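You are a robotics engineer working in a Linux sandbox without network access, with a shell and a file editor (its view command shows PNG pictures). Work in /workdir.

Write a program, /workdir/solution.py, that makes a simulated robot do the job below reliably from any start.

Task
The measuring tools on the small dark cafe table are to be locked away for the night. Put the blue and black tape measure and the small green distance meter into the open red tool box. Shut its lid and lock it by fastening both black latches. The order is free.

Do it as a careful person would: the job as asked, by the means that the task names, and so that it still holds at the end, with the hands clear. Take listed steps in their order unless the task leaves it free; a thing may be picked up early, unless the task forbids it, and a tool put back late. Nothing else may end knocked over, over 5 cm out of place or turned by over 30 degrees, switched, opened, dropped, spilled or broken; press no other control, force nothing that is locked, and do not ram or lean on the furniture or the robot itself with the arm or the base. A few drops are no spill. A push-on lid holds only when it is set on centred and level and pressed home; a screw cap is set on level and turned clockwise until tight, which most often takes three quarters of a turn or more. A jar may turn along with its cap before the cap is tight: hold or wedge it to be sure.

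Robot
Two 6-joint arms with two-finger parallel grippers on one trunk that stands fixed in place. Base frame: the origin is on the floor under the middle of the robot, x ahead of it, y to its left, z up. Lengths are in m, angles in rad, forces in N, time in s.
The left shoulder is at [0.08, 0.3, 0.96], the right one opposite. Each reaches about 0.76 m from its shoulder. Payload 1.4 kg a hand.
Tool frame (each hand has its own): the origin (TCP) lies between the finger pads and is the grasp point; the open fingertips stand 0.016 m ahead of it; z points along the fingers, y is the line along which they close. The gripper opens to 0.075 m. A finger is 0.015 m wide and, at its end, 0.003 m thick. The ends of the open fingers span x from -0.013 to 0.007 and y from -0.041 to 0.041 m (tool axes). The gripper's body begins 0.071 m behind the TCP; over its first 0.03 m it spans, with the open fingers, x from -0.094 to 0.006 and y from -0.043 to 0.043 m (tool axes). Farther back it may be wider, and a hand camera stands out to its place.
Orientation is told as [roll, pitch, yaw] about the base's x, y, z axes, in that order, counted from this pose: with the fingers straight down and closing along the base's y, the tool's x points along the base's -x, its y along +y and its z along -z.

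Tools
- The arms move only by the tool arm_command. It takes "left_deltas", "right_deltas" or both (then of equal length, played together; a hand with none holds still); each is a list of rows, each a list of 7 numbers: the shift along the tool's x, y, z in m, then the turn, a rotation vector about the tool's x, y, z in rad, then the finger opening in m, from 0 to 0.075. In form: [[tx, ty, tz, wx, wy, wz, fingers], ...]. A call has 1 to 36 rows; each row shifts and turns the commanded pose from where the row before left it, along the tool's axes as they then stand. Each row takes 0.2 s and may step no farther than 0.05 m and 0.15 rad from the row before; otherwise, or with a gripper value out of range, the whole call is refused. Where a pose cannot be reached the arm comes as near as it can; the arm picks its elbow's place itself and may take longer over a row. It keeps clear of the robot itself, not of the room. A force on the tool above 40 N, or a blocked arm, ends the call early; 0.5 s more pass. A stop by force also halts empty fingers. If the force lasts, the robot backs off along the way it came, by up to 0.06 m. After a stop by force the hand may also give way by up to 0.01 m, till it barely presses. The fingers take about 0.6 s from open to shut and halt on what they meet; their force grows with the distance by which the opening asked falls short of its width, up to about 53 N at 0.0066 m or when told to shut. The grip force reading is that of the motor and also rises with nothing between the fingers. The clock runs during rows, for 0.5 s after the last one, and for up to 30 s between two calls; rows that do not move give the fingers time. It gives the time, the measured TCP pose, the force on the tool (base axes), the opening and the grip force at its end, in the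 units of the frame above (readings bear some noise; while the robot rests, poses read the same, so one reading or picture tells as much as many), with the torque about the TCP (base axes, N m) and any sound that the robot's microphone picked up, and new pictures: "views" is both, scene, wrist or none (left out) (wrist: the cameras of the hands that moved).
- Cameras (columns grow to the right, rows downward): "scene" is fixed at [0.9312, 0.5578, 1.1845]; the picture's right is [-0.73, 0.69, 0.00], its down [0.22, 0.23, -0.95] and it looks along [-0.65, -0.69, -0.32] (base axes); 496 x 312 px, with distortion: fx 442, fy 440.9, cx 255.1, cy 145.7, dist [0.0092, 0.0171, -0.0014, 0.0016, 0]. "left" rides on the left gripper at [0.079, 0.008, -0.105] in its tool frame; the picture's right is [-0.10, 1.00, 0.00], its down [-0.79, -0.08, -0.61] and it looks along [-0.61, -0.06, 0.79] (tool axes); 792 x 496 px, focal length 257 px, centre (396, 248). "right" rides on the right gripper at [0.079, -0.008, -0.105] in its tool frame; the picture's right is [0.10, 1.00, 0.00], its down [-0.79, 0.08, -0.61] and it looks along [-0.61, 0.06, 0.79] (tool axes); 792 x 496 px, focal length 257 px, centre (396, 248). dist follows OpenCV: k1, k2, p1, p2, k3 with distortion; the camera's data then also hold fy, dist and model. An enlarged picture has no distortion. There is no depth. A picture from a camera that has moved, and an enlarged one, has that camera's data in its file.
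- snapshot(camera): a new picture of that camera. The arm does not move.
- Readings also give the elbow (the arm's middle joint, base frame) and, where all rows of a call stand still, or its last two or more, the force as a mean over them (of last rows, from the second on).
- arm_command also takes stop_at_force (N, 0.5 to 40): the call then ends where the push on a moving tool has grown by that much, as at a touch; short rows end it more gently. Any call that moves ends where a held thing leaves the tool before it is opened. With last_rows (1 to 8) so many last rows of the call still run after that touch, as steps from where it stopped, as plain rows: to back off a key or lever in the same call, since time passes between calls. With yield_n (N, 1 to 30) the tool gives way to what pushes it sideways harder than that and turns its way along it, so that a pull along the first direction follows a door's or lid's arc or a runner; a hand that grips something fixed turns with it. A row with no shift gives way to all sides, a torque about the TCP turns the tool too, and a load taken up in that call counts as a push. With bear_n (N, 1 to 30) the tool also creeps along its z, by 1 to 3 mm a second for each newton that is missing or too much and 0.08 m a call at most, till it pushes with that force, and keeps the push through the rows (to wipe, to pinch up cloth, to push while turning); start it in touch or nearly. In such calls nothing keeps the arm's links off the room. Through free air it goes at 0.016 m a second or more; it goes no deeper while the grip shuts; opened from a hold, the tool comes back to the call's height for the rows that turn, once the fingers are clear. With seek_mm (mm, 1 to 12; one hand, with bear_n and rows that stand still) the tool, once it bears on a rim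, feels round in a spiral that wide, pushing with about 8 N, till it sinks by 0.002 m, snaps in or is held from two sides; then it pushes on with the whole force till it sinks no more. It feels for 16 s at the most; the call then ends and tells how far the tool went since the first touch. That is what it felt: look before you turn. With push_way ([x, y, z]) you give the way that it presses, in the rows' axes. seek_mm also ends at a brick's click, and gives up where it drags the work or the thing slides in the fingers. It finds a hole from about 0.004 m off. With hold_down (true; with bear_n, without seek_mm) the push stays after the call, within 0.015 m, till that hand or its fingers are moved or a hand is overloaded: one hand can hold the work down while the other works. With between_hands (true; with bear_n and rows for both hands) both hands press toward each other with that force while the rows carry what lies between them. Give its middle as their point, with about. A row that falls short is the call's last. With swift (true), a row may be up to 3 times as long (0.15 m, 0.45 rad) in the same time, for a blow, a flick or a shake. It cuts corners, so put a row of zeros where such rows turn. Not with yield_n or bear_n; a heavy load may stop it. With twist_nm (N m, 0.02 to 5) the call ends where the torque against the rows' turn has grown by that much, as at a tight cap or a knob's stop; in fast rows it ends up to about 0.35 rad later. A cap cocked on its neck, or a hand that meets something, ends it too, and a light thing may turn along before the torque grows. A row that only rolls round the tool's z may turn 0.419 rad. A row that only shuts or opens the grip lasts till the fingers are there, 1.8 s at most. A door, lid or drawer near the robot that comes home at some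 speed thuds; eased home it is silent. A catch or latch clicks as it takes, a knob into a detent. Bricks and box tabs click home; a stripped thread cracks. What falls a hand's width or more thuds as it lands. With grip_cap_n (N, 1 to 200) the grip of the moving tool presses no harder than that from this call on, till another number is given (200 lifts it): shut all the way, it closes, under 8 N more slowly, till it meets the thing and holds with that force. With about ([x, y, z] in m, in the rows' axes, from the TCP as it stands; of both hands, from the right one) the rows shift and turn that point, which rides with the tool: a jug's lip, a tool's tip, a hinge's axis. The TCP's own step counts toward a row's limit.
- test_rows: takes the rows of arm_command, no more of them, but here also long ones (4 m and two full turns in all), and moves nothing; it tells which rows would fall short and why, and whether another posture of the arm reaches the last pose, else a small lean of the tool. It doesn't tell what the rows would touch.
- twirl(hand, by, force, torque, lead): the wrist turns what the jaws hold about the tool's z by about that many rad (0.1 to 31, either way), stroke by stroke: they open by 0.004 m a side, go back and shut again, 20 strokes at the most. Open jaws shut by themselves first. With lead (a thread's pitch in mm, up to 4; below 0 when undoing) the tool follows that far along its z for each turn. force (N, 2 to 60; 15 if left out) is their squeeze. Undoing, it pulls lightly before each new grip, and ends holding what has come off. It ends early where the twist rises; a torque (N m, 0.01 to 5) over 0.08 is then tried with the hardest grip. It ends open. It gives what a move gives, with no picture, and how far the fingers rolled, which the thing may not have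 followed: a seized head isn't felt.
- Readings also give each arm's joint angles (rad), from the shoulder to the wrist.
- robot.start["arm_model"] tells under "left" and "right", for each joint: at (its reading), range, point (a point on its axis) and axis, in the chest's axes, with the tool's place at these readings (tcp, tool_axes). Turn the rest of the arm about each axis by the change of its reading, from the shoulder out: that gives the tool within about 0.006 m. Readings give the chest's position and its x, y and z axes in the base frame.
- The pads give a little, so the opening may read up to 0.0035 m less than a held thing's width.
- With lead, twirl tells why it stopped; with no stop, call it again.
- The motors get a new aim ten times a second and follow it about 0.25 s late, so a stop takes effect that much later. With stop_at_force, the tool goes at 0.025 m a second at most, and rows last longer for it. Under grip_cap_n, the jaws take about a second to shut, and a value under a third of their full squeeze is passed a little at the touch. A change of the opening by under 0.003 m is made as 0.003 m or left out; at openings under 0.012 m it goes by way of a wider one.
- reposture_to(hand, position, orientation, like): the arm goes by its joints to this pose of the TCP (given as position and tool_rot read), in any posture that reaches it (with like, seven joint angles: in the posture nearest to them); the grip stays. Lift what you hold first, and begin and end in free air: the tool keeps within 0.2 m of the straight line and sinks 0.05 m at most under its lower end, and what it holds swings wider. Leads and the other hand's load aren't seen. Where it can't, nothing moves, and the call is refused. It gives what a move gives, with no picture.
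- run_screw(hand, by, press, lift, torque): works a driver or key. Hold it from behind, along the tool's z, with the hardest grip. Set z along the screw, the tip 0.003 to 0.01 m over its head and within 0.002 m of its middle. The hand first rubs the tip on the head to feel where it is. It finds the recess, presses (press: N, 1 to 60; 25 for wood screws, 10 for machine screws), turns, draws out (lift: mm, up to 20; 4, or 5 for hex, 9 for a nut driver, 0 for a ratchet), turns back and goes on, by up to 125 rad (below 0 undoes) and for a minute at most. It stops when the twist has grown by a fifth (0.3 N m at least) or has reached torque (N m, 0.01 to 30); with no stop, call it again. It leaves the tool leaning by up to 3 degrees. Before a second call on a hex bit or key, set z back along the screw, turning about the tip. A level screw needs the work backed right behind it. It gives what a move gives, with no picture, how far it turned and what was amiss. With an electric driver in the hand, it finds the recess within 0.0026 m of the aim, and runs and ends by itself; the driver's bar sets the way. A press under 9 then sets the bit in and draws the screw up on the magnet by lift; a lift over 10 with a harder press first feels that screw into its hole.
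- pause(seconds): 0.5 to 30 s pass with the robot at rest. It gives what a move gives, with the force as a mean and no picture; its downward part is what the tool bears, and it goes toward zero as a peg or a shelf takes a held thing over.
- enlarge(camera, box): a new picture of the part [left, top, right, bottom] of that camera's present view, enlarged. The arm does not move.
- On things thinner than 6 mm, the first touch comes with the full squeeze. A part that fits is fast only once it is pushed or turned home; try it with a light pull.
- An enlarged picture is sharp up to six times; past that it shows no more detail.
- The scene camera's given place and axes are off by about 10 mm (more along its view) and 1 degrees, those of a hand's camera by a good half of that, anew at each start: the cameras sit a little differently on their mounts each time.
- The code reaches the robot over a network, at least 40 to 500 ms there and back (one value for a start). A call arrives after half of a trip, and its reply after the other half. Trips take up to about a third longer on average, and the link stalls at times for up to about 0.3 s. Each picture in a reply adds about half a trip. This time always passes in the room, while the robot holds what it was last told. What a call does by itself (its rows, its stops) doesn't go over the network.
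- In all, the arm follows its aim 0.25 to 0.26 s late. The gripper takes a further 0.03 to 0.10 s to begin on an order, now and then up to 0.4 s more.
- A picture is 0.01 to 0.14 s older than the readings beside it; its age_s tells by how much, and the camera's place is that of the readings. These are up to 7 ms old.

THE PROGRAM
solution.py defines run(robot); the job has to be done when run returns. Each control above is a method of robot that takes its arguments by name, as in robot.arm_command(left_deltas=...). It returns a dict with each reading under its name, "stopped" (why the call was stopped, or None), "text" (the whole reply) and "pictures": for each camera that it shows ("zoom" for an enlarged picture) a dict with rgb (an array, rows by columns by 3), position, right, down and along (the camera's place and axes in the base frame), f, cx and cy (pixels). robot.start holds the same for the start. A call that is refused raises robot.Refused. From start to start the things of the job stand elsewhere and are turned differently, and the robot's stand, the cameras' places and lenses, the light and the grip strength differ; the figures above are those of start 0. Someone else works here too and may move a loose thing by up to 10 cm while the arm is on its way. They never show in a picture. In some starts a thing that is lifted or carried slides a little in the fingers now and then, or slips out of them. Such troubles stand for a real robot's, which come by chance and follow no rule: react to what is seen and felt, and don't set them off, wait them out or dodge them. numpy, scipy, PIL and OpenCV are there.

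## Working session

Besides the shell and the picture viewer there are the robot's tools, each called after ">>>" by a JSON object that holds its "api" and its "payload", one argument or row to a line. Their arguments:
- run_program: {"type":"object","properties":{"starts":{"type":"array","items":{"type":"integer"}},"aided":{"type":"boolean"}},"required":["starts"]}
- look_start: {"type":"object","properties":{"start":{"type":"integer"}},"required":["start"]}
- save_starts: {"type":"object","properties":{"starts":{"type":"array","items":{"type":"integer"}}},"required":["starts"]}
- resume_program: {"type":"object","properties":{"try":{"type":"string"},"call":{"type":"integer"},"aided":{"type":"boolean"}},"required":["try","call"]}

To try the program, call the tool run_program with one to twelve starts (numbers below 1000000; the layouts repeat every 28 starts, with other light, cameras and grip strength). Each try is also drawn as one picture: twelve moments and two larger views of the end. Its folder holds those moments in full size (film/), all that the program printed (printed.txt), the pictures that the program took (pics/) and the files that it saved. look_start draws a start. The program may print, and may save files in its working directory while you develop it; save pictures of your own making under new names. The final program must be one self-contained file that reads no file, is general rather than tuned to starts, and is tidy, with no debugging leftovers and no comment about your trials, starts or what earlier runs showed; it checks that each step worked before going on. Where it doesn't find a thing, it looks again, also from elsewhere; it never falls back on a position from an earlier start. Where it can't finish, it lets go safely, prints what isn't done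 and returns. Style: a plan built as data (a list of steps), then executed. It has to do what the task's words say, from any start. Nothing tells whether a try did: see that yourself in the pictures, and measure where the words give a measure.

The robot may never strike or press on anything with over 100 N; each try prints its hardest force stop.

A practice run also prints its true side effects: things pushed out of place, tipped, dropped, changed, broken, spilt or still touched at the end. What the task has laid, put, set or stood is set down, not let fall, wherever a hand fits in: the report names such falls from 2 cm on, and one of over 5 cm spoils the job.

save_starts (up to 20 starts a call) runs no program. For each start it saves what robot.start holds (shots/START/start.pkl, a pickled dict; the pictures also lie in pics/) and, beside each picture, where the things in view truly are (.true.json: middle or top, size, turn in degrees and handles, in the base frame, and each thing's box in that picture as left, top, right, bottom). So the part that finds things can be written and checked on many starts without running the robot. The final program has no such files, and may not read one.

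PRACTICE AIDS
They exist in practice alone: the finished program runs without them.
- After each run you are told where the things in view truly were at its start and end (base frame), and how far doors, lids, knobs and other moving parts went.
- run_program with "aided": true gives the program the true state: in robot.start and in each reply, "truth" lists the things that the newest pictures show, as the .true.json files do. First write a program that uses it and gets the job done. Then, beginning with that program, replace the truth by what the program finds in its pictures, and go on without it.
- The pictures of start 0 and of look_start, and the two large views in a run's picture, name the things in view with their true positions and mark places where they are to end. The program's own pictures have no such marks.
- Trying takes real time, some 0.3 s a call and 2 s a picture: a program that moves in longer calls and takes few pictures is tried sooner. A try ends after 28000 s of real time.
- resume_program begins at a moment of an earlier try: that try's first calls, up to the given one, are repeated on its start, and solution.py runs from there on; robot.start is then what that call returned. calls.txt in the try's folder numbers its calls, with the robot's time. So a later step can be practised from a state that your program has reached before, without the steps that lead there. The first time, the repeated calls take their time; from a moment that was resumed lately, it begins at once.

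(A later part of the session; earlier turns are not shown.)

```bash
cd /workdir && cat src/c_sight.py
```

```text
# ---------------------------------------------------------------- pictures

HANDS = ('left', 'right')
NEAR = 0.01


def colour_maps(rgb):
    """How surely each pixel is red, green or blue (0 to 1), and its plain redness."""
    r, g, b = cv2.GaussianBlur(rgb.astype(np.float32), (0, 0), 0.7).transpose(2, 0, 1)
    red = (r - np.maximum(g, b) - 1.5 * np.maximum(g - b, 0)) / (r + 25)
    green = (g - np.maximum(r, b)) / (g + 25)
    blue = (b - np.maximum(r, g)) / (b + 25)
    return {'red': np.clip((red - 0.17) / 0.15, 0, 1), 'green': np.clip((green - 0.04) / 0.1, 0, 1),
            'blue': np.clip((blue - 0.07) / 0.14, 0, 1), 'redness': r - (g + b) / 2}


def sample(image, pixels):
    pixels = pixels.astype(np.float32)
    return cv2.remap(image, pixels[..., 0], pixels[..., 1], cv2.INTER_LINEAR,
                     borderMode=cv2.BORDER_REPLICATE)


class Lens:
    """A pinhole camera with a picture of a given size; points are in its own frame."""

    def __init__(self, focal, centre, shape):
        self.focal, self.centre, self.shape = focal, np.array(centre, float), tuple(shape)
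        self.matrix = np.array([[focal, 0, centre[0]], [0, focal, centre[1]], [0, 0, 1]])

    def smaller(self, factor):
        return Lens(self.focal / factor, (self.centre + 0.5) / factor - 0.5,
                    [size // factor for size in self.shape])

    def pixels(self, points):
        return points[..., :2] / np.maximum(points[..., 2:], NEAR) * self.focal + self.centre

    def rays(self, pixels):
        flat = (np.asarray(pixels, float) - self.centre) / self.focal
        return np.concatenate([flat, np.ones(flat.shape[:-1] + (1,))], -1)

    def holds(self, pixels, border=0):
        return ((pixels >= border) & (pixels <= np.array(self.shape[::-1]) - 1 - border)).all(-1)

    def canvas(self):
        return np.zeros(self.shape, np.uint8)

    def paint(self, canvas, solid, frame, value=1):
        points = carry(frame, solid.corners)
        if points[:, 2].min() < NEAR:
            a, b = carry(frame, solid.ends[:, 0]), carry(frame, solid.ends[:, 1])
            cut = (a[:, 2] < NEAR) != (b[:, 2] < NEAR)
            a, b = a[cut], b[cut]
            points = np.vstack([points[points[:, 2] >= NEAR],
                                a + (b - a) * ((NEAR - a[:, 2]) / (b[:, 2] - a[:, 2]))[:, None]])
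        if len(points) > 2:
            outline = cv2.convexHull((self.pixels(points) * 16).astype(np.int32))
            cv2.fillConvexPoly(canvas, outline, int(value), shift=4)

    def paint_balls(self, canvas, centres, radii):
        coarse, distances = self.smaller(4), np.linalg.norm(centres, axis=1)
        ahead = (centres[:, 2] > 0) & (distances > radii)
        if ahead.any():
            rays = unit(coarse.rays(np.mgrid[:coarse.shape[1], :coarse.shape[0]].T)).astype(np.float32)
            cones = centres[ahead] / np.sqrt(distances[ahead] ** 2 - radii[ahead] ** 2)[:, None]
            hit = ((rays @ cones.T.astype(np.float32)).max(-1) > 1).astype(np.uint8)
            canvas |= cv2.resize(hit, self.shape[::-1], interpolation=cv2.INTER_NEAREST)


class Picture:
    """One picture, free of distortion, with the arms' readings that go with it."""

    def __init__(self, camera, data, joints, openings):
        self.camera, self.joints, self.openings = camera, joints, openings
        self.rgb = np.ascontiguousarray(data['rgb'])
        self.lens = Lens(data['f'], (data['cx'] - 0.5, data['cy'] - 0.5), self.rgb.shape[:2])
        if data.get('dist') is not None:
            bent = self.lens.matrix.copy()
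            bent[1, 1] = data.get('fy', data['f'])
            self.rgb = cv2.undistort(self.rgb, bent, np.array(data['dist']), None, self.lens.matrix)
        axes = Rotation.from_matrix(np.c_[data['right'], data['down'], data['along']]).as_matrix()
        self.told = pose(data['position'], axes)
        self.maps = colour_maps(self.rgb)
        self.eye = None

    def red_edges(self, pixels, outward, reach):
        """How far along each outward direction the red ends, and whether it does."""
        steps = np.arange(-reach - 5, reach + 5.1, 0.5)
        line = pixels[:, None] + outward[:, None] * steps[:, None]
        drop = ndimage.correlate1d(sample(self.maps['red'], line), np.r_[[1] * 8, 0, [-1] * 8] / 8, 1,
                                   mode='nearest') * (np.abs(steps) <= reach)
        rows, best = np.arange(len(pixels)), np.argmax(drop - 0.3 * np.abs(steps) / reach, 1)
        round_it = (best[:, None] + np.arange(-7, 6)).clip(1, len(steps) - 2)
        redness = sample(self.maps['redness'], line)
        fall = np.maximum(redness[rows[:, None], round_it - 1] - redness[rows[:, None], round_it + 1], 0)
        fall = np.maximum(fall - 0.4 * fall.max(1, keepdims=True), 0) + 1e-6
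        return (fall * steps[round_it]).sum(1) / fall.sum(1), drop[rows, best] > 0.6

    def contrast(self):
        level = np.log(cv2.GaussianBlur(self.rgb.astype(np.float32), (0, 0), 0.8) + 20)
        return np.sqrt((cv2.Sobel(level, -1, 1, 0) ** 2 + cv2.Sobel(level, -1, 0, 1) ** 2).sum(2))


class CloseUp:
    """A small square picture of one colour, against which poses of a thing are tried."""

    def __init__(self, lens, eye, colour, shown):
        self.lens, self.eye, self.colour, self.shown = lens, eye, colour * shown, shown
        self.worth = ((1 - 2 * colour) * shown).astype(np.float32)

    def drawn(self, thing, place):
        seen, canvas = inverse(self.eye) @ place, self.lens.canvas()
        for solid, coloured in thing.layers(inverse(seen)[:3, 3]):
            self.lens.paint(canvas, solid, seen, coloured)
        return canvas

    def costs(self, thing, places):
        return np.array([cv2.sumElems(self.worth * self.drawn(thing, place))[0] for place in places])

    def agreement(self, thing, place):
        """The overlap of the drawn colour with the seen, and how much of it shows, in square mm."""
        canvas = self.drawn(thing, place) * self.shown
        near = cv2.dilate(canvas, np.ones((15, 15), np.uint8))
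        both = (canvas * self.colour).sum()
        grain = np.linalg.norm(place[:3, 3] - self.eye[:3, 3]) / self.lens.focal * 1000
        return 2 * both / max(canvas.sum() + (near * self.colour).sum(), 1), canvas.sum() * grain ** 2


# A finger's outline as its hand's camera sees it: x, thickness and z in the tool frame.
FINGER_OUTLINE = np.array([
    (11.7, 19.6, -58.9), (8.1, 21.8, -50.8), (6.4, 17.5, -35.5), (7.1, 10.9, -22.0),
    (6.4, 7.0, -10.5), (5.0, 4.5, 9.6), (7.0, 1.0, 14.5), (3.5, -0.3, 14.9), (-5.9, 0.1, 15.6),
    (-20.6, 0.2, -2.0), (-41.0, 1.3, -26.6)]) / 1000


def mount_error(pictures, mount):
    """How a hand's camera sits off its told mount, from its own open fingers; None if unclear."""
    lens, contrast = pictures[0].lens, np.median([p.contrast() for p in pictures], 0)
    x, thick, z = FINGER_OUTLINE.T
    corners = np.array([np.c_[x, side * (WIDE / 2 + thick), z] for side in (-1, 1)])
    runs = np.diff(corners, axis=1)
    points = np.concatenate([corners[:, :-1] + t * runs for t in (0.17, 0.5, 0.83)]).reshape(-1, 3)
    runs = np.concatenate([runs] * 3).reshape(-1, 3)
    shifts = np.mgrid[-14:15, -14:15, -14:15:2].reshape(3, -1).T / 1000
    soft = cv2.GaussianBlur(np.minimum(contrast, 0.8), (0, 0), 1.0)
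    fit = sample(soft, lens.pixels(carry(inverse(mount), points) - shifts[:, None])).mean(1)
    error = np.r_[shifts[np.argmax(fit - 160 * (shifts ** 2).sum(1))], 0, 0, 0]
    usual = np.repeat([0.017, 0.027], 3)

    def seen(six, where=points):
        return lens.pixels(carry(inverse(mount @ nudge(six)), where))

    for reach in (4, 2.5):
        pixels = seen(error)
        across = unit(seen(error, points + 0.01 * runs) - pixels)[:, ::-1] * (1, -1)
        steps = np.arange(-reach, reach + 0.1, 0.25)
        line = sample(contrast, pixels[:, None] + across[:, None] * steps[:, None])
        best = np.argmax(np.minimum(line, 1.5) * (1 - 0.3 * np.abs(steps) / reach) + 0.01 * line, 1)
        found = (line[np.arange(len(best)), best] > 0.25) & (np.abs(steps[best]) < reach)
        edges = pixels + across * steps[best][:, None]
        result = least_squares(
            lambda z: np.r_[((seen(z * usual) - edges) * across).sum(1) * found / 0.7, z],
            error / usual, loss='cauchy')
        error = result.x * usual
    return error if (found & (np.abs(result.fun[:-6]) < 1.5)).mean() > 0.6 else None


# ---------------------------------------------------------------- what is known of the scene

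BOX, LID, SCENE, PLAY = slice(0, 4), 4, slice(5, 11), slice(11, 17)
ARM = {'left': slice(17, 29), 'right': slice(29, 41)}
MOUNT = {'left': slice(41, 47), 'right': slice(47, 53)}
Fit = namedtuple('Fit', 'share state spread')
NO_FIT = Fit(0.0, None, None)
# The part of the table, in the box's frame, on which the things are looked for.
TABLE_X, TABLE_Y = (-0.15, 0.38), (-0.27, 0.17)


class World:
    """A Kalman filter over the box, its lid and the errors of both arms and all three cameras.

    The red box is the landmark: each picture of its outline corrects all of these together.
    """

    def __init__(self, start):
        self.chains = {h: Chain(start['arm_model'][h], np.array(start['chest position'])) for h in HANDS}
        self.state, doubt = np.zeros(53), np.zeros(53)
        doubt[BOX], doubt[LID] = (0.04, 0.04, 0.03, 0.15), 0.1
        doubt[SCENE] = (0.008, 0.008, 0.014, 0.014, 0.014, 0.014)
        for hand in HANDS:
            doubt[ARM[hand]] = (0.012, 0.012, 0.012, 0.012, 0.012, 0.004,
                                0.02, 0.02, 0.02, 0.05, 0.025, 0.025)
            doubt[MOUNT[hand]] = (0.005, 0.005, 0.005, 0.007, 0.007, 0.007)
        self.spread = np.diag(doubt ** 2)
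        self.latches = {-1: LATCH_OPEN, 1: LATCH_OPEN}
        self.things = [tape_measure(), distance_meter()]
        self.portraits = {hand: [] for hand in HANDS}
        own = [picture for picture in self.pictures(start) if picture.camera in HANDS]
        self.lenses = {picture.camera: picture.lens for picture in own}
        self.mounts = {picture.camera: self.told_mount(picture) for picture in own}

    def box(self, state=None):
        state = self.state if state is None else state
        return pose(state[..., :3], about(Z, state[..., 3]))

    @property
    def lid(self):
        return self.state[LID]

    def arm(self, hand, state=None):
        state = self.state if state is None else state
        return TrueChain(self.chains[hand], state[..., ARM[hand]])

    def pictures(self, reply):
        joints = {h: np.array(reply[h + '_joint angles'])[self.chains[h].used] for h in HANDS}
        openings = {h: reply[h + '_opening'] for h in HANDS}
        return [Picture(camera, data, joints, openings) for camera, data in reply['pictures'].items()]

    def told_mount(self, picture):
        return inverse(self.chains[picture.camera].forward(picture.joints[picture.camera])) @ picture.told

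    def mount(self, picture, state):
        return self.told_mount(picture) @ nudge(state[..., MOUNT[picture.camera]])

    def eye(self, picture, state):
        """Where the picture's camera truly was."""
        if picture.camera not in HANDS:
            return picture.told @ nudge(state[..., SCENE])
        tool = self.arm(picture.camera, state).forward(picture.joints[picture.camera])
        return tool @ nudge(state[..., PLAY]) @ self.mount(picture, state)

    def robot_mask(self, picture, lens, eye, depth=np.inf):
        """The pixels that the robot covers nearer than depth, for a lens at the picture's eye."""
        mask, back = lens.canvas(), inverse(eye)
        for hand in HANDS:
            arm, q, opening = self.arm(hand), picture.joints[hand], picture.openings[hand]
            body = Body(arm, opening, upper_arm=True)
            centres = carry(back, body.placed(q))
            shown = np.linalg.norm(centres, axis=1) < depth
            if hand == picture.camera:
                shown &= body.link < 5
                margin = 0.002 + 1.2 * math.sqrt(np.diag(self.spread)[MOUNT[hand]][:3].max())
                tool = back @ picture.eye @ inverse(self.mount(picture, self.state))
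                parts = [np.vstack(finger_corners(opening, side)) for side in (-1, 1)]
                parts.append(block_points((-0.094, -0.062, -0.085), (0.008, 0.062, -0.056), 1.0))
                for part in parts:
                    grown = part[:, None] + margin * np.vstack([np.eye(3), -np.eye(3)])
                    lens.paint(mask, Solid(grown.reshape(-1, 3)), tool)
            lens.paint_balls(mask, centres[shown], body.radii[shown] + 0.012)
        return mask

    def red_parts(self, state):
        return [(BOX_BODY, np.eye(4)), (LID_BODY, lid_frame(state[LID]))]

    def red_fit(self, picture, mask, factor):
        """A cost for states: minus the pixels of red, less those of other colours, in the box."""
        lens = picture.lens.smaller(factor)
        worth = 0.6 * (1 - picture.maps['red']) * (mask == 0) - picture.maps['red']
        worth = cv2.resize(worth, lens.shape[::-1], interpolation=cv2.INTER_AREA)

        def cost(states):
            costs = []
            for state, seen in zip(states, inverse(self.eye(picture, states)) @ self.box(states)):
                canvas = lens.canvas()
                for solid, frame in self.red_parts(state):
                    lens.paint(canvas, solid, seen @ frame)
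                costs.append(cv2.sumElems(worth * canvas)[0])
            return np.array(costs)
        return cost

    def find_box(self, picture):
        """Find the open box anywhere in a picture, and tell whether its outline fitted."""
        picture.eye = self.eye(picture, self.state)
        fit = self.red_fit(picture, self.robot_mask(picture, picture.lens, picture.eye), 3)
        patches = cv2.morphologyEx((picture.maps['red'] > 0.5).astype(np.uint8), cv2.MORPH_CLOSE,
                                   np.ones((7, 7), np.uint8))
        _, _, sizes, middles = cv2.connectedComponentsWithStats(patches)

        def states(samples):
            return np.c_[samples, np.tile(self.state[LID + 1:], (len(samples), 1))]

        def cost(samples):
            turned_away = np.cos(samples[:, 3] - np.arctan2(samples[:, 1], samples[:, 0])) > 0.2
            return fit(states(samples)) + 2000 * (samples[:, LID] - 1.4) ** 2 + 500 * turned_away

        found = []
        for k in 1 + np.argsort(-sizes[1:, 4])[:2]:
            distance = picture.lens.focal * math.sqrt(0.1 / sizes[k, 4])
            foot = spot(picture.eye, picture.lens.rays(middles[k]) * distance) - 0.17 * Z
            if distance < 2.0:
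                found += [search(cost, np.r_[foot, heading, 1.4], (0.06, 0.06, 0.04, 0.3, 0.05), 10, 48)
                          for heading in np.linspace(0.5, 1.5, 7) * np.pi]
        found = [search(cost, guess, (0.02, 0.02, 0.015, 0.08, 0.04), 12)
                 for _, guess in sorted(found, key=lambda f: f[0])[:3]]
        fits = [self.fit_outline(picture, states(guess[None])[0], self.spread) for _, guess in found]
        return self.adopt(picture, max(fits, key=lambda fit: fit.share, default=NO_FIT))

    def outline_marks(self, picture, mask, state):
        """Points of the box's outline that the picture can show: on which part, where, which way."""
        seen = inverse(self.eye(picture, state)) @ self.box(state)
        parts = self.red_parts(state)
        others = [(LATCH_BODY, latch_frame(*latch)) for latch in self.latches.items()]
        others += [(thing.body, inverse(self.box(state)) @ thing.pose) for thing in self.things
                   if thing.pose is not None and not self.is_packed(thing)]
        marks = []
        for k, (solid, frame) in enumerate(parts):
            points, outward = solid.outline(inverse(seen @ frame)[:3, 3], 0.008)
            ahead = carry(seen @ frame, points)
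            pixels = picture.lens.pixels(ahead)
            shown = (ahead[:, 2] > 0.03) & picture.lens.holds(pixels, 5)
            shown[shown] = mask[tuple(pixels[shown, ::-1].astype(int).T)] == 0
            for other, other_frame in [parts[1 - k]] + others:
                eye = inverse(seen @ other_frame)[:3, 3]
                for step in (0.006, -0.003):
                    rays = carry(inverse(other_frame) @ frame, points + step * outward) - eye
                    shown &= np.isinf(other.entry(eye, rays))
            across = unit((outward @ (seen @ frame)[:3, :3].T)[:, :2])
            marks.append((np.full(shown.sum(), k), points[shown], across[shown]))
        return [np.concatenate(column) for column in zip(*marks)]

    def mark_pixels(self, picture, states, part, points):
        seen = inverse(self.eye(picture, states)) @ self.box(states)
        on_lid = carry(seen @ lid_frame(states[:, LID]), points)
        return picture.lens.pixels(np.where(part[:, None] == 1, on_lid, carry(seen, points)))

    def fit_outline(self, picture, before, spread):
        """A state, corrected by the box's outline in a picture."""
        picture.eye = self.eye(picture, before)
        depth = np.linalg.norm(spot(self.box(before), 0.2 * Z) - picture.eye[:3, 3])
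        mask = self.robot_mask(picture, picture.lens, picture.eye, depth + 0.05)
        spread = spread.copy()
        spread[PLAY, PLAY] = np.diag(np.repeat([0.0015, 0.004], 3) ** 2)
        steps = np.vstack([np.zeros(len(before)), 1e-6 * np.eye(len(before))])
        state = before + self.rough_step(picture, mask, before + steps, spread)
        for reach in (14, 8, 5, 3, 3):
            part, points, across = self.outline_marks(picture, mask, state)
            if len(part) < 25:
                return NO_FIT
            pixels = self.mark_pixels(picture, state + steps, part, points)
            slopes = ((pixels[1:] - pixels[0]) * across).sum(2).T / 1e-6
            misses, found = picture.red_edges(pixels[0], across, reach)
            misses, left = misses + slopes @ (state - before), np.zeros(len(part))
            for _ in range(5):
                weights = found / (1 + (left / max(0.6, reach / 5)) ** 2) / max(1.0, reach / 4) ** 2
                after = np.linalg.solve(np.eye(len(state)) + spread @ (slopes.T * weights) @ slopes, spread)
                step = after @ slopes.T @ (weights * misses)
                left = misses - slopes @ step
            state = before + step
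        surprise = step @ np.linalg.solve(spread, step)
        picture.note = (len(part), (found & (np.abs(left) < 1.2)).mean(), surprise)
        share = ((found & (np.abs(left) < 1.2)).sum() - 6) / len(part)
        return Fit(share * (surprise < 40), state, (after + after.T) / 2)

    def adopt(self, picture, fit):
        if fit.share < 0.53:
            return False
        picture.eye = self.eye(picture, fit.state)
        self.state, self.spread = fit.state, fit.spread
        self.state[PLAY], self.spread[PLAY], self.spread[:, PLAY] = 0, 0, 0
        return True

    def rough_step(self, picture, mask, states, spread):
        """The change of the first state that best covers the red, where the doubt is wide."""
        seen = inverse(self.eye(picture, states)) @ self.box(states)
        slopes = np.c_[six_of(inverse(seen[0]) @ seen[1:]), states[1:, LID] - states[0, LID]].T / 1e-6
        doubt = slopes @ spread @ slopes.T
        if np.diag(doubt)[3:].max() < 0.012 ** 2 and np.diag(doubt)[:3].max() < 0.005 ** 2:
            return 0.0
        gain = spread @ slopes.T @ np.linalg.solve(doubt, np.linalg.cholesky(doubt))
        fit = self.red_fit(picture, mask, 4)
        return gain @ search(lambda z: fit(states[0] + z @ gain.T) + 3 * (z ** 2).sum(1),
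                             np.zeros(7), np.full(7, 1.3), 16)[1]

    def learn(self, picture):
        """Take in a picture; where the box isn't as expected, allow that it was moved."""
        hand = picture.camera
        if hand in HANDS and picture.openings[hand] > WIDE - 0.001 and len(self.portraits[hand]) < 4:
            self.portraits[hand].append(picture)
            if len(self.portraits[hand]) in (1, 4):
                self.learn_mount(hand)
        fit = self.fit_outline(picture, self.state, self.spread)
        if fit.share < 0.7 and fit is not NO_FIT:
            spread = self.spread.copy()
            spread[:LID + 1, :LID + 1] += np.diag([0.04, 0.04, 0, 0.2, 0.3]) ** 2
            moved = self.fit_outline(picture, self.state, spread)
            fit = moved if moved.share > fit.share + 0.15 else fit
        return self.adopt(picture, fit)

    def learn_mount(self, hand):
        pictures, where = self.portraits[hand], MOUNT[hand]
        error = mount_error(pictures, self.told_mount(pictures[0]))
        if error is not None:
            noise = np.repeat([0.0015, 0.008], 3) * (2 if len(pictures) == 1 else 1)
            gain = self.spread[:, where] @ np.linalg.inv(self.spread[where, where] + np.diag(noise ** 2))
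            self.state = self.state + gain @ (error - self.state[where])
            self.spread = self.spread - gain @ self.spread[where]

    def close_up(self, picture, thing, point, span, grain):
        """The thing's colour round a point, square on; its lens, its eye, and what isn't hidden."""
        ahead = point - picture.eye[:3, 3]
        depth, size = np.linalg.norm(ahead), int(span / grain)
        across = unit(np.cross(picture.eye[:3, 1], ahead))
        eye = pose(picture.eye[:3, 3], np.c_[across, np.cross(ahead / depth, across), ahead / depth])
        lens = Lens(depth / grain, ((size - 1) / 2,) * 2, (size, size))
        rays = lens.rays(np.mgrid[:size, :size].T.reshape(-1, 2)) @ eye[:3, :3].T
        local = rays @ picture.eye[:3, :3]
        pixels = picture.lens.pixels(local)
        shown = picture.lens.holds(pixels, 2) & (local[:, 2] > NEAR)
        solids = [(wall, self.box()) for wall in WALL_BODIES]
        solids.append((LID_BLOCK, self.box() @ lid_frame(self.lid)))
        solids += [(LATCH_BODY, self.box() @ latch_frame(*latch)) for latch in self.latches.items()]
        solids += [(other.hull, other.pose) for other in self.things
                   if other is not thing and other.pose is not None]
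        for solid, frame in solids:
            shown &= solid.entry(spot(inverse(frame), eye[:3, 3]), rays @ frame[:3, :3]) > depth
        shown = shown.reshape(size, size) & (self.robot_mask(picture, lens, eye, depth) == 0)
        colour = sample(picture.maps[thing.colour], pixels.reshape(size, size, 2))
        return CloseUp(lens, eye, colour, shown)

    def confirm(self, thing, picture):
        """Refine a thing's pose near where it was: True if it is there, False if not, None if hidden."""
        view = self.close_up(picture, thing, thing.pose[:3, 3], 2 * thing.half[0] + 0.06, 0.0007)
        if view.agreement(thing, thing.pose)[1] < thing.least_area / 3:
            return None

        def places(x):
            return pose(thing.pose[:3, 3] + x * (1, 1, 0), about(Z, x[:, 2]) @ thing.pose[:3, :3])

        usual = np.array([0.005, 0.005, 0.08])
        best = search(lambda x: view.costs(thing, places(x)) + 6 * ((x / usual) ** 2).sum(1),
                      np.zeros(3), 1.3 * usual, 12, 36)[1]
        place = places(best[None])[0]
        overlap, area = view.agreement(thing, place)
        picture.note = (overlap, area)
        if overlap < (0.7 if area > 2 * thing.least_area else 0.5) or area < thing.least_area / 3:
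            return False
        thing.pose = place
        return True

    def colour_spots(self, thing, picture):
        """Places on the table or in the box where the picture shows the thing's colour."""
        patches = cv2.morphologyEx((picture.maps[thing.colour] > 0.5).astype(np.uint8),
                                   cv2.MORPH_CLOSE, np.ones((5, 5), np.uint8))
        _, _, sizes, middles = cv2.connectedComponentsWithStats(patches)
        eye, box, spots = picture.eye, self.box(), []
        for k in 1 + np.argsort(-sizes[1:, 4]):
            ray = eye[:3, :3] @ picture.lens.rays(middles[k])
            depth = (box[2, 3] + thing.half[2] - eye[2, 3]) / min(ray[2], -1e-6)
            point = eye[:3, 3] + depth * ray
            x, y, _ = spot(inverse(box), point)
            area = sizes[k, 4] * (1000 * depth / picture.lens.focal) ** 2
            if (TABLE_X[0] < x < TABLE_X[1] + 0.05 and TABLE_Y[0] < y < TABLE_Y[1] + 0.05 and area > 60
                    and all(np.linalg.norm(point - other) > 0.03 for other in spots)):
                spots.append(point)
        return spots[:4]

    def discover(self, thing, picture):
        """Search a picture for a thing, in any way that it may lie."""
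        found = []
        for point in self.colour_spots(thing, picture):
            view = self.close_up(picture, thing, point, 2 * thing.half[0] + 0.09, 0.0012)
            inside = np.abs(spot(inverse(self.box()), point)[:2]).max() < BOX_HALF
            for rest in thing.rests:
                def cost(x):
                    return view.costs(thing, thing.resting(self.state[2] + WALL * inside, rest, *x.T))

                tries = [search(cost, np.r_[point[:2], heading], (0.012, 0.012, 0.4), 7, 30)
                         for heading in np.arange(6) * np.pi / 3]
                worth, best = search(cost, min(tries, key=lambda t: t[0])[1], (0.003, 0.003, 0.1), 8, 30)
                place = thing.resting(self.state[2] + WALL * inside, rest, *best)
                overlap, area = view.agreement(thing, place)
                picture.note = (overlap, area)
                upright = rest is thing.rests[0]
                if overlap > (0.7 if upright else 0.8) and area > (thing.least_area if upright else 1000):
                    found.append((worth * (1.15 if upright else 1), place))
                    if overlap > 0.85:
                        break
        if found:
            thing.pose = min(found, key=lambda f: f[0])[1]
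        return bool(found)

    def is_packed(self, thing):
        if thing.pose is None:
            return False
        x, y, z = spot(inverse(self.box()), thing.pose[:3, 3])
        return max(abs(x), abs(y)) < BOX_HALF and z < BOX_HEIGHT - 0.04
```

```bash
cd /workdir && cat src/d_plan.py src/e_arms.py
```

```text
# ---------------------------------------------------------------- planning of motions

JOINT_REACH = np.array([0.4, 0.4, 0.3, 0.2, 0.15, 0.08])
OPEN_AIR = 0.04
AT_REST = np.array([-0.55, -0.15, 1.95, 1.3, np.pi / 2, 0.0])
Grasp = namedtuple('Grasp', 'cost hand pitch opening posture hold')
Setting = namedtuple('Setting', 'cost posture place')
Transfer = namedtuple('Transfer', 'cost packing grasp packer')
PITCHES, GOOD_PITCH = np.arange(-0.6, 1.21, 0.15), 0.35


class Stuck(Exception):
    """A step can't go on as planned."""


def other_hand(hand):
    return HANDS[1 - HANDS.index(hand)]


def room_obstacles(world):
    """The table, the space beside and behind the box where other things stand, and the trunk."""
    box, base = world.box(), np.eye(4)
    return [block(box, (-0.6, -0.8, -0.2), (0.6, 0.6, 0.0), 0.02),
            block(box, (0.1, -0.8, 0), (0.6, -0.26, 0.05)),
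            block(box, (-0.4, -0.8, 0), (0.1, -0.23, 0.17)),
            block(box, (-0.7, 0.17, 0), (-0.21, 0.8, 0.9)),
            block(base, (-0.12, -0.43, 0.77), (0.15, 0.43, 0.845)),
            block(base, (-0.12, -0.36, 0.845), (0.125, 0.36, 1.02))]


def arm_obstacles(world, hand, q):
    arm = world.arm(hand)
    links, elbow, wrist = arm.links(q), arm.points[2], arm.points[3]
    return [block(arm.forward(q), (-0.095, -0.062, -0.2), (0.11, 0.062, 0.016)),
            block(links[3], arm.wrist - (0.11, 0.04, 0.1), arm.wrist + 0.04),
            block(links[2], np.minimum(elbow, wrist) - 0.04, np.maximum(elbow, wrist) + 0.04)]


def lid_obstacles(world, angle, give=0.0):
    frame = world.box() @ lid_frame(angle)
    return [block(frame, LID_SPAN[0], np.add(LID_SPAN[1], (0.005, 0, 0)), give),
            block(frame, (0.1, -0.07, LID_THICK), (0.14, 0.07, LID_THICK + 0.035))]


def latch_obstacles(world, sides=(-1, 1)):
    return [block(world.box() @ latch_frame(side, world.latches[side]), *LATCH_SPAN) for side in sides]


def box_obstacles(world, hollow):
    """The box without its lid: solid from outside, or with thick walls from inside."""
    box = world.box()
    if not hollow:
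        return [block(box, (-BOX_HALF, -BOX_HALF, 0), (BOX_HALF, BOX_HALF, BOX_HEIGHT))]
    return ([block(box, *span, 0.006) for span in wall_spans(0.03)]
            + [block(box, (-BOX_HALF, -BOX_HALF, -0.1), (BOX_HALF, BOX_HALF, WALL), 0.03)])


def thing_obstacle(thing, give=0.006):
    return block(thing.pose, -thing.half, thing.half + (0, 0, thing.knob), give)


def obstacles_for(world, hand, other_posture, hollow=False, without=None):
    """All that one arm has to keep clear of."""
    return (room_obstacles(world) + arm_obstacles(world, other_hand(hand), other_posture)
            + box_obstacles(world, hollow) + lid_obstacles(world, world.lid) + latch_obstacles(world)
            + [thing_obstacle(t) for t in world.things if t is not without and t.pose is not None
               and (hollow or not world.is_packed(t))])


def way_out(body, obstacles, q, way, length, clear=OPEN_AIR):
    """Postures that lead from a tight place along a way, dodging, till the hand is in the clear."""
    path, drift = [np.array(q)], np.zeros(6)
    usual = np.repeat([0.003, 0.03], 3)
    for step in range(int(length / 0.01) + 8):
        here = body.arm.forward(path[-1])
        if step * 0.01 >= length and body.gaps(path[-1], obstacles).min() > clear:
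            break

        def postures(x):
            shift = 0.01 * way + x[:, :3] - np.outer(x[:, :3] @ way, way)
            return body.arm.solve(pose(here[:3, 3] + shift, turn(x[:, 3:]) @ here[:3, :3]))

        def cost(x):
            ahead = postures(x)
            return (body.crowding(ahead, obstacles) + (np.abs(ahead - path[-1]).max(1) > 0.25)
                    + 0.004 * (((x - 0.5 * drift) / usual) ** 2).sum(1))

        drift = search(cost, 0.5 * drift, usual, 5, 36)[1]
        ahead = postures(drift[None])[0]
        if body.arm.slack(ahead) <= 0:
            break
        path.append(ahead)


def curve(controls, count):
    t, k = np.linspace(0, 1, count)[:, None], np.arange(5)
    return (np.array([1, 4, 6, 4, 1]) * t ** k * (1 - t) ** (4 - k)) @ controls


def way_between(body, obstacles, first, last):
    """Postures on a smooth way through the open air between two postures."""
    limits = body.arm.room() + (0.02, -0.02)

    def ways(x, count):
        ends = [np.broadcast_to(q, (len(x), 1, 6)) for q in (first, last)]
        return curve(np.concatenate([ends[0], x.reshape(-1, 3, 6).clip(*limits.T), ends[1]], 1), count)

    def cost(x):
        path = ways(x, 18)[:, 1:-1]
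        gaps = body.gaps(path.reshape(-1, 6), obstacles).min(1).reshape(len(x), -1)
        length = np.linalg.norm(np.diff(ways(x, 18), axis=1) * JOINT_REACH, axis=2).sum(1)
        return length + 400 * (np.maximum(OPEN_AIR + 0.005 - gaps, 0) ** 2).sum(1)

    straight = np.linspace(first, last, 5)[1:4].ravel()
    wanted = min(OPEN_AIR, body.gaps([first, last], obstacles).min()) - 0.002
    best = (-1.0, None)
    for spread in (0, 0.25, 0.4, 0.6):
        controls = search(cost, straight, np.full(18, spread), 16, 48)[1] if spread else straight
        path = ways(controls[None], 80)[0]
        best = max(best, (body.gaps(path, obstacles).min(), path), key=lambda b: b[0])
        if best[0] > wanted * (0.7 if spread else 1):
            break
    if best[0] < min(0.012, wanted):
        raise Stuck('no free way for the arm')
    return best[1]


def sight_gap(obstacles, eyes, point):
    """How closely the lines of sight from some eyes to a point pass the obstacles."""
    line = point + np.linspace(0.1, 1, 12)[:, None, None] * (eyes - point)
    points = np.vstack([line.reshape(-1, 3).T, np.ones(line.size // 3)])
    return np.min([distance_to(obstacle, points).reshape(12, -1).min(0) for obstacle in obstacles], 0)


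def plan_look(world, hand, obstacles, now, target, wish):
    """A posture in open air from which a hand's camera has a clear view of a point and the box."""
    arm, lens = world.arm(hand), world.lenses[hand]
    body = Body(arm, WIDE)
    corners = carry(world.box(), BOX_BODY.corners)
    blinds = box_obstacles(world, True) + lid_obstacles(world, world.lid) + latch_obstacles(world)

    def off_view(eyes, points, border):
        ahead = carry(inverse(eyes), points)
        u, v = np.moveaxis(lens.pixels(ahead) - lens.centre, -1, 0) / lens.focal
        beyond = np.max([np.abs(u) - 1.5, -0.93 - v, v + 0.13 - 0.9 * np.maximum(np.abs(u) - 0.5, 0)], 0)
        return np.clip(beyond / border + 1, 0, 3) + 3 * (ahead[..., 2] < 0.05)

    def cost(q):
        eyes = arm.forward(q) @ world.mounts[hand]
        costs = (off_view(eyes, [target], 0.3)[:, 0] + np.minimum(off_view(eyes, corners, 0.1), 1).mean(1)
                 + 2 * np.clip(1 - sight_gap(blinds, eyes[:, :3, 3], target) / 0.015, 0, 2)
                 + 0.5 * np.linalg.norm((q - now) * JOINT_REACH, axis=1) + wish(q, eyes[:, :3, 3]))
        hopeful = costs < 4
        costs[hopeful] += 12 * body.crowding(q[hopeful], obstacles, 0.011)
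        return costs + 100 * ~hopeful

    return explore(cost, (-0.4, -0.5, 0.6, -0.8, 0.7, -1.9), (1.4, 1.2, 2.3, 1.45, 2.4, 1.9))[1]


def level_frame(thing):
    """A frame in a thing's middle with z up and y across it, and its half sizes in that frame."""
    up = np.argmax(np.abs(thing.pose[2, :3]))
    across = min((k for k in range(3) if k != up), key=lambda k: thing.half[k])
    z = np.eye(3)[up] * np.sign(thing.pose[2, up])
    axes = np.c_[np.cross(np.eye(3)[across], z), np.eye(3)[across], z]
    return pose((0, 0, 0), axes), np.abs(axes.T) @ thing.half


def grip_frames(half, flip, pitch, lean=0.0, along=0.0):
    """The tool in a thing's level frame, with the pads on its two sides."""
    height = max(0.004, 0.021 - half[2])
    position = np.stack(np.broadcast_arrays(along, 0 * pitch, height), -1)
    return pose(position, about(Z, flip) @ about(X, lean) @ FINGERS_DOWN @ about(Y, pitch))


def load_points(thing, hold):
    return carry(hold, block_points(-thing.half, thing.half, 0.014))


def plan_grasps(world, hand, thing, obstacles, pitches):
    """For each pitch of the fingers along a thing, the best way for a hand to take it."""
    arm, (level, half) = world.arm(hand), level_frame(thing)
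    opening = min(WIDE, 2 * half[1] + 0.026)
    body = Body(arm, opening)
    shifts = (-0.02,) if thing.knob and abs(level[2, 2]) < 0.5 else (-0.3, 0, 0.3) * half[:1]
    most_lean = 0.5 if half[2] > half[1] else 0.25
    flip, lean, along = (g.ravel() for g in np.meshgrid((0, np.pi), np.linspace(-1, 1, 11) * most_lean, shifts))
    along = along * (level[0, 0] or 1)
    grasps = []
    for pitch in pitches:
        tools = thing.pose @ level @ grip_frames(half, flip, np.full(len(flip), pitch), lean, along)
        postures = arm.solve(shifted(tools, np.outer(np.abs(np.sin(lean)) * opening * 0.4, Z)
                                     * (half[2] < half[1])))
        costs = (body.crowding(postures, obstacles) + 0.12 * (lean / most_lean) ** 2
                 + 0.2 * (along / half[0]) ** 2 + 0.05 * pitch ** 2)
        k = np.argmin(costs)
        hold = inverse(level @ grip_frames(half, flip[k], np.array(pitch), 0.0, along[k]))
        grasps.append(Grasp(costs[k], hand, pitch, opening, postures[k], hold))
    return grasps


def plan_setting(world, hand, thing, hold, obstacles, floor, corners, most_tilt, wish):
    """The best place to set a held thing down, between two corners on a floor in the box's frame."""
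    arm, (level, half) = world.arm(hand), level_frame(thing)
    body = Body(arm, min(WIDE, 2 * half[1] + 0.014), load_points(thing, hold))

    def places(x):
        axes = about(Z, x[:, 2]) @ about(X, x[:, 3]) @ about(Y, x[:, 4])
        height = floor + np.abs(axes[:, 2]) @ half
        return world.box() @ pose(np.c_[x[:, :2], height], axes) @ inverse(level)

    def cost(x):
        return (body.crowding(arm.solve(places(x) @ inverse(hold)), obstacles)
                + 0.3 * x[:, 3] ** 2 + 2 * x[:, 4] ** 2)

    limits = np.array([np.pi, most_tilt, min(most_tilt, 0.15)])
    best = explore(lambda x: cost(x) + wish(places(x)), np.r_[corners[0], -limits], np.r_[corners[1], limits])[1]
    place = places(best[None])[0]
    return Setting(cost(best[None])[0], arm.solve(place @ inverse(hold)), place)


def plan_packing(world, hand, thing, hold, toward=(0, 0)):
    """Where in the box to set a held thing down, if it may be toward one of the corners."""
    half = level_frame(thing)[1]
    pull = 6 * world.box()[:3, :2] @ toward
    return plan_setting(world, hand, thing, hold, obstacles_for(world, hand, AT_REST, True, thing), WALL,
                        ((-0.09, -0.09), (0.09, 0.09)), 0.28 if half[2] > half[1] else 0.42,
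                        lambda places: -(places[:, :3, 3] - world.box()[:3, 3]) @ pull)


@contextmanager
def supposing(thing, place):
    before, thing.pose = thing.pose, place
    try:
        yield
    finally:
        thing.pose = before


def plan_sharing(world, hand, thing, hold, later):
    """Where in the box to set a held thing down, so that room is left for a later thing."""
    with supposing(thing, None):
        transfer = plan_transfer(world, later)
    packer = transfer.packer or transfer.grasp.hand
    later_hold = good_hold(later) if transfer.packer else transfer.grasp.hold
    options = []
    for corner in ((1, 1), (1, -1), (-1, 1), (-1, -1)):
        setting = plan_packing(world, hand, thing, hold, corner)
        with supposing(thing, setting.place):
            total = setting.cost + plan_packing(world, packer, later, later_hold).cost
        options.append(setting._replace(cost=total + transfer.cost - transfer.packing))
    return min(options, key=lambda setting: setting.cost)


def good_hold(thing):
    level, half = level_frame(thing)
    return inverse(level @ grip_frames(half, 0.0, np.array(GOOD_PITCH)))


def plan_staging(world, hand, thing, hold, packer):
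    """Where on the table to set a held thing down, so that the packer can take it well from there."""
    arm, (level, half) = world.arm(packer), level_frame(thing)
    body = Body(arm, min(WIDE, 2 * half[1] + 0.026))
    obstacles = obstacles_for(world, packer, AT_REST, without=thing)
    grips = [level @ grip_frames(half, flip, np.array(GOOD_PITCH)) for flip in (0, np.pi)]

    def next_grasp(places):
        return np.min([body.crowding(arm.solve(places @ grip), obstacles) for grip in grips], 0)

    return plan_setting(world, hand, thing, hold, obstacles_for(world, hand, AT_REST, without=thing), 0.0,
                        ((0.2, -0.13), (0.3, 0.07)), 0.06, next_grasp)


def plan_transfer(world, thing):
    """The best way to get a thing into the box: at once, or by way of a better place on the table."""
    grasps, options = [], []
    for hand in HANDS:
        obstacles = obstacles_for(world, hand, AT_REST, without=thing)
        grasps += plan_grasps(world, hand, thing, obstacles, PITCHES)
    grasps.sort(key=lambda grasp: grasp.cost)
    for grasp in grasps:
        if grasp.cost + 0.1 < min([1.5] + [option.cost for option in options]) and -0.2 < grasp.pitch < 0.7:
            packing = plan_packing(world, grasp.hand, thing, grasp.hold).cost
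            options.append(Transfer(grasp.cost + packing, packing, grasp, None))
    if all(option.cost > 0.6 for option in options):
        packing, packer = min((plan_packing(world, hand, thing, good_hold(thing)).cost, hand) for hand in HANDS)
        for grasp in grasps[:3]:
            staging = plan_staging(world, grasp.hand, thing, grasp.hold, packer).cost
            options.append(Transfer(grasp.cost + staging + packing + 0.15, packing, grasp, packer))
    return min(options, key=lambda option: option.cost)


def first_to_pack(world, things):
    """Which of two loose things to pack first."""
    def cost(thing, later):
        transfer = plan_transfer(world, thing)
        hold = good_hold(thing) if transfer.packer else transfer.grasp.hold
        sharing = plan_sharing(world, transfer.packer or transfer.grasp.hand, thing, hold, later)
        return transfer.cost - transfer.packing + sharing.cost
    return min((things, things[::-1]), key=lambda order: cost(*order))[0]


def plan_stroke(body, stations, tools_at, low, high):
    """The best of a family of strokes; tools_at(x, station) gives the tool's poses at a station."""
    def cost(x):
        total, before = np.zeros(len(x)), None
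        for station, obstacles in stations:
            q, hopeful = body.arm.solve(tools_at(x, station)), total < 40
            total[hopeful] += body.crowding(q[hopeful], obstacles)
            total[~hopeful] += 50 + 50 * np.maximum(-body.arm.slack(q[~hopeful]), 0)
            if before is not None:
                total += 0.05 * ((q - before) ** 2).sum(1)
            before = q
        return total
    return explore(cost, low, high)


def straddling(world, x, angle, first_angle):
    """Tool poses with the open fingers astride the lid's side edge, the lower tip on its underside.

    x: the hand's way round, the distance from the hinge, and three turns at the first and last angle.
    """
    share = min(max(angle / first_angle, 0), 1)
    yaw, tilt, twist = (share * x[:, 2:5] + (1 - share) * x[:, 5:8]).T
    flip = x[:, 0] > 0
    axes = about(Z, yaw) @ about(X, tilt) @ about(Y, twist) @ about(X, np.pi / 2) @ about(Z, np.pi * flip)
    tip = np.c_[x[:, 1], np.full(len(x), BOX_HALF - 0.022), np.zeros(len(x))]
    centre = tip + axes[:, :, 1] * (WIDE * (0.5 - flip))[:, None] - axes[:, :, 2] * FINGERTIP
    return world.box() @ lid_frame(angle) @ pose(centre, axes)


# ---------------------------------------------------------------- moving the arms

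class Arms:
    """Turns planned postures into the robot's rows and keeps track of both hands."""

    def __init__(self, robot, world):
        self.robot, self.world, self.reply = robot, world, robot.start
        self.grips = {hand: min(WIDE, robot.start[hand + '_opening']) for hand in HANDS}
        self.loads = {hand: None for hand in HANDS}

    def joints(self, hand):
        return np.array(self.reply[hand + '_joint angles'])[self.world.chains[hand].used]

    def tool(self, hand):
        return self.world.arm(hand).forward(self.joints(hand))

    def opening(self, hand):
        return self.reply[hand + '_opening']

    def body(self, hand):
        load = self.loads[hand]
        opening = self.opening(hand) if load else self.grips[hand]
        return Body(self.world.arm(hand), opening, load_points(*load) if load else None)

    def obstacles(self, hand, hollow=False, without=None):
        if self.loads[hand]:
            without = self.loads[hand][0]
        return obstacles_for(self.world, hand, self.joints(other_hand(hand)), hollow, without)

    def rows(self, hand, path, paces):
        """Rows that lead through the postures, each no longer than the pace there."""
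        aim = self.world.chains[hand].forward(self.joints(hand))
        tools, rows = self.world.chains[hand].forward(path), []

        def length(a, b):
            distance, angle = gap_between(a, b)
            return max(distance, 0.29 * angle)

        for k, (tool, pace) in enumerate(zip(tools, np.broadcast_to(paces, len(tools)))):
            if k + 1 < len(tools) and length(aim, tools[k + 1]) < pace:
                continue
            count = int(length(aim, tool) / (1.05 * pace)) + 1
            for goal in blend(aim, tool, np.arange(1, count + 1) / count):
                rows.append([*six_of(inverse(aim) @ goal).tolist(), self.grips[hand]])
                aim = goal
        return rows

    def send(self, hand, rows, views='none', **options):
        """Play rows; tell why they ended early, if they did."""
        for first in range(0, len(rows), 36):
            self.reply = self.robot.arm_command(
                **{hand + '_deltas': rows[first:first + 36]},
                views=views if first + 36 >= len(rows) else 'none', **options)
            if self.reply['stopped'] or 'out of reach' in self.reply['text']:
                return self.reply['stopped'] or 'out of reach'
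        return None

    def still(self, hand, count=1):
        return [[0.0] * 6 + [self.grips[hand]]] * count

    def follow(self, hand, path, obstacles, exact=False):
        """Go through postures, the slower the tighter it is; if exact, make up for the arm's lag."""
        paces = np.clip(0.7 * self.body(hand).gaps(path, obstacles).min(1), 0.011, 0.038)
        stop = self.send(hand, self.rows(hand, path, ndimage.minimum_filter1d(paces, 5)) + self.still(hand))
        if exact and not stop:
            distance, angle = gap_between(self.tool(hand), self.world.arm(hand).forward(path[-1]))
            if distance > 0.002 or angle > 0.015:
                stop = self.send(hand, self.rows(hand, path[-1:], 0.01) + self.still(hand))
        if stop:
            raise Stuck(f'the {hand} arm stopped: {stop}')

    def travel(self, hand, posture, obstacles=None, exact=False):
        obstacles = obstacles or self.obstacles(hand)
        if np.abs(posture - self.joints(hand)).max() > 0.02:
            path = way_between(self.body(hand), obstacles, self.joints(hand), posture)
            self.follow(hand, path, obstacles, exact)

    def set_grip(self, hand, opening):
        if abs(opening - self.grips[hand]) > 0.002:
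            self.grips[hand] = float(opening)
            self.send(hand, self.still(hand))

    def rise(self, hand, length=0.0, way=Z):
        """Leave a tight place, the box's inside too."""
        x, y, z = spot(inverse(self.world.box()), self.tool(hand)[:3, 3])
        hollow = max(abs(x), abs(y)) < BOX_HALF and z < BOX_HEIGHT + 0.06 and self.world.lid > 0.8
        obstacles = self.obstacles(hand, hollow)
        path = way_out(self.body(hand), obstacles, self.joints(hand), way,
                       max(length, hollow * (BOX_HEIGHT + 0.04 - z)))
        if len(path) > 1:
            self.follow(hand, path, obstacles)

    def rest(self, hand):
        if np.abs(AT_REST - self.joints(hand)).max() > 0.1:
            self.rise(hand)
            self.travel(hand, AT_REST)

    def look(self, camera):
        """A new picture, with the box's outline in it taken in."""
        reply = {**self.reply, 'pictures': self.robot.snapshot(camera=camera)['pictures']}
        picture = self.world.pictures(reply)[0]
        picture.fitted = self.world.learn(picture)
        if not picture.fitted:
            picture.eye = self.world.eye(picture, self.world.state)
        return picture
```

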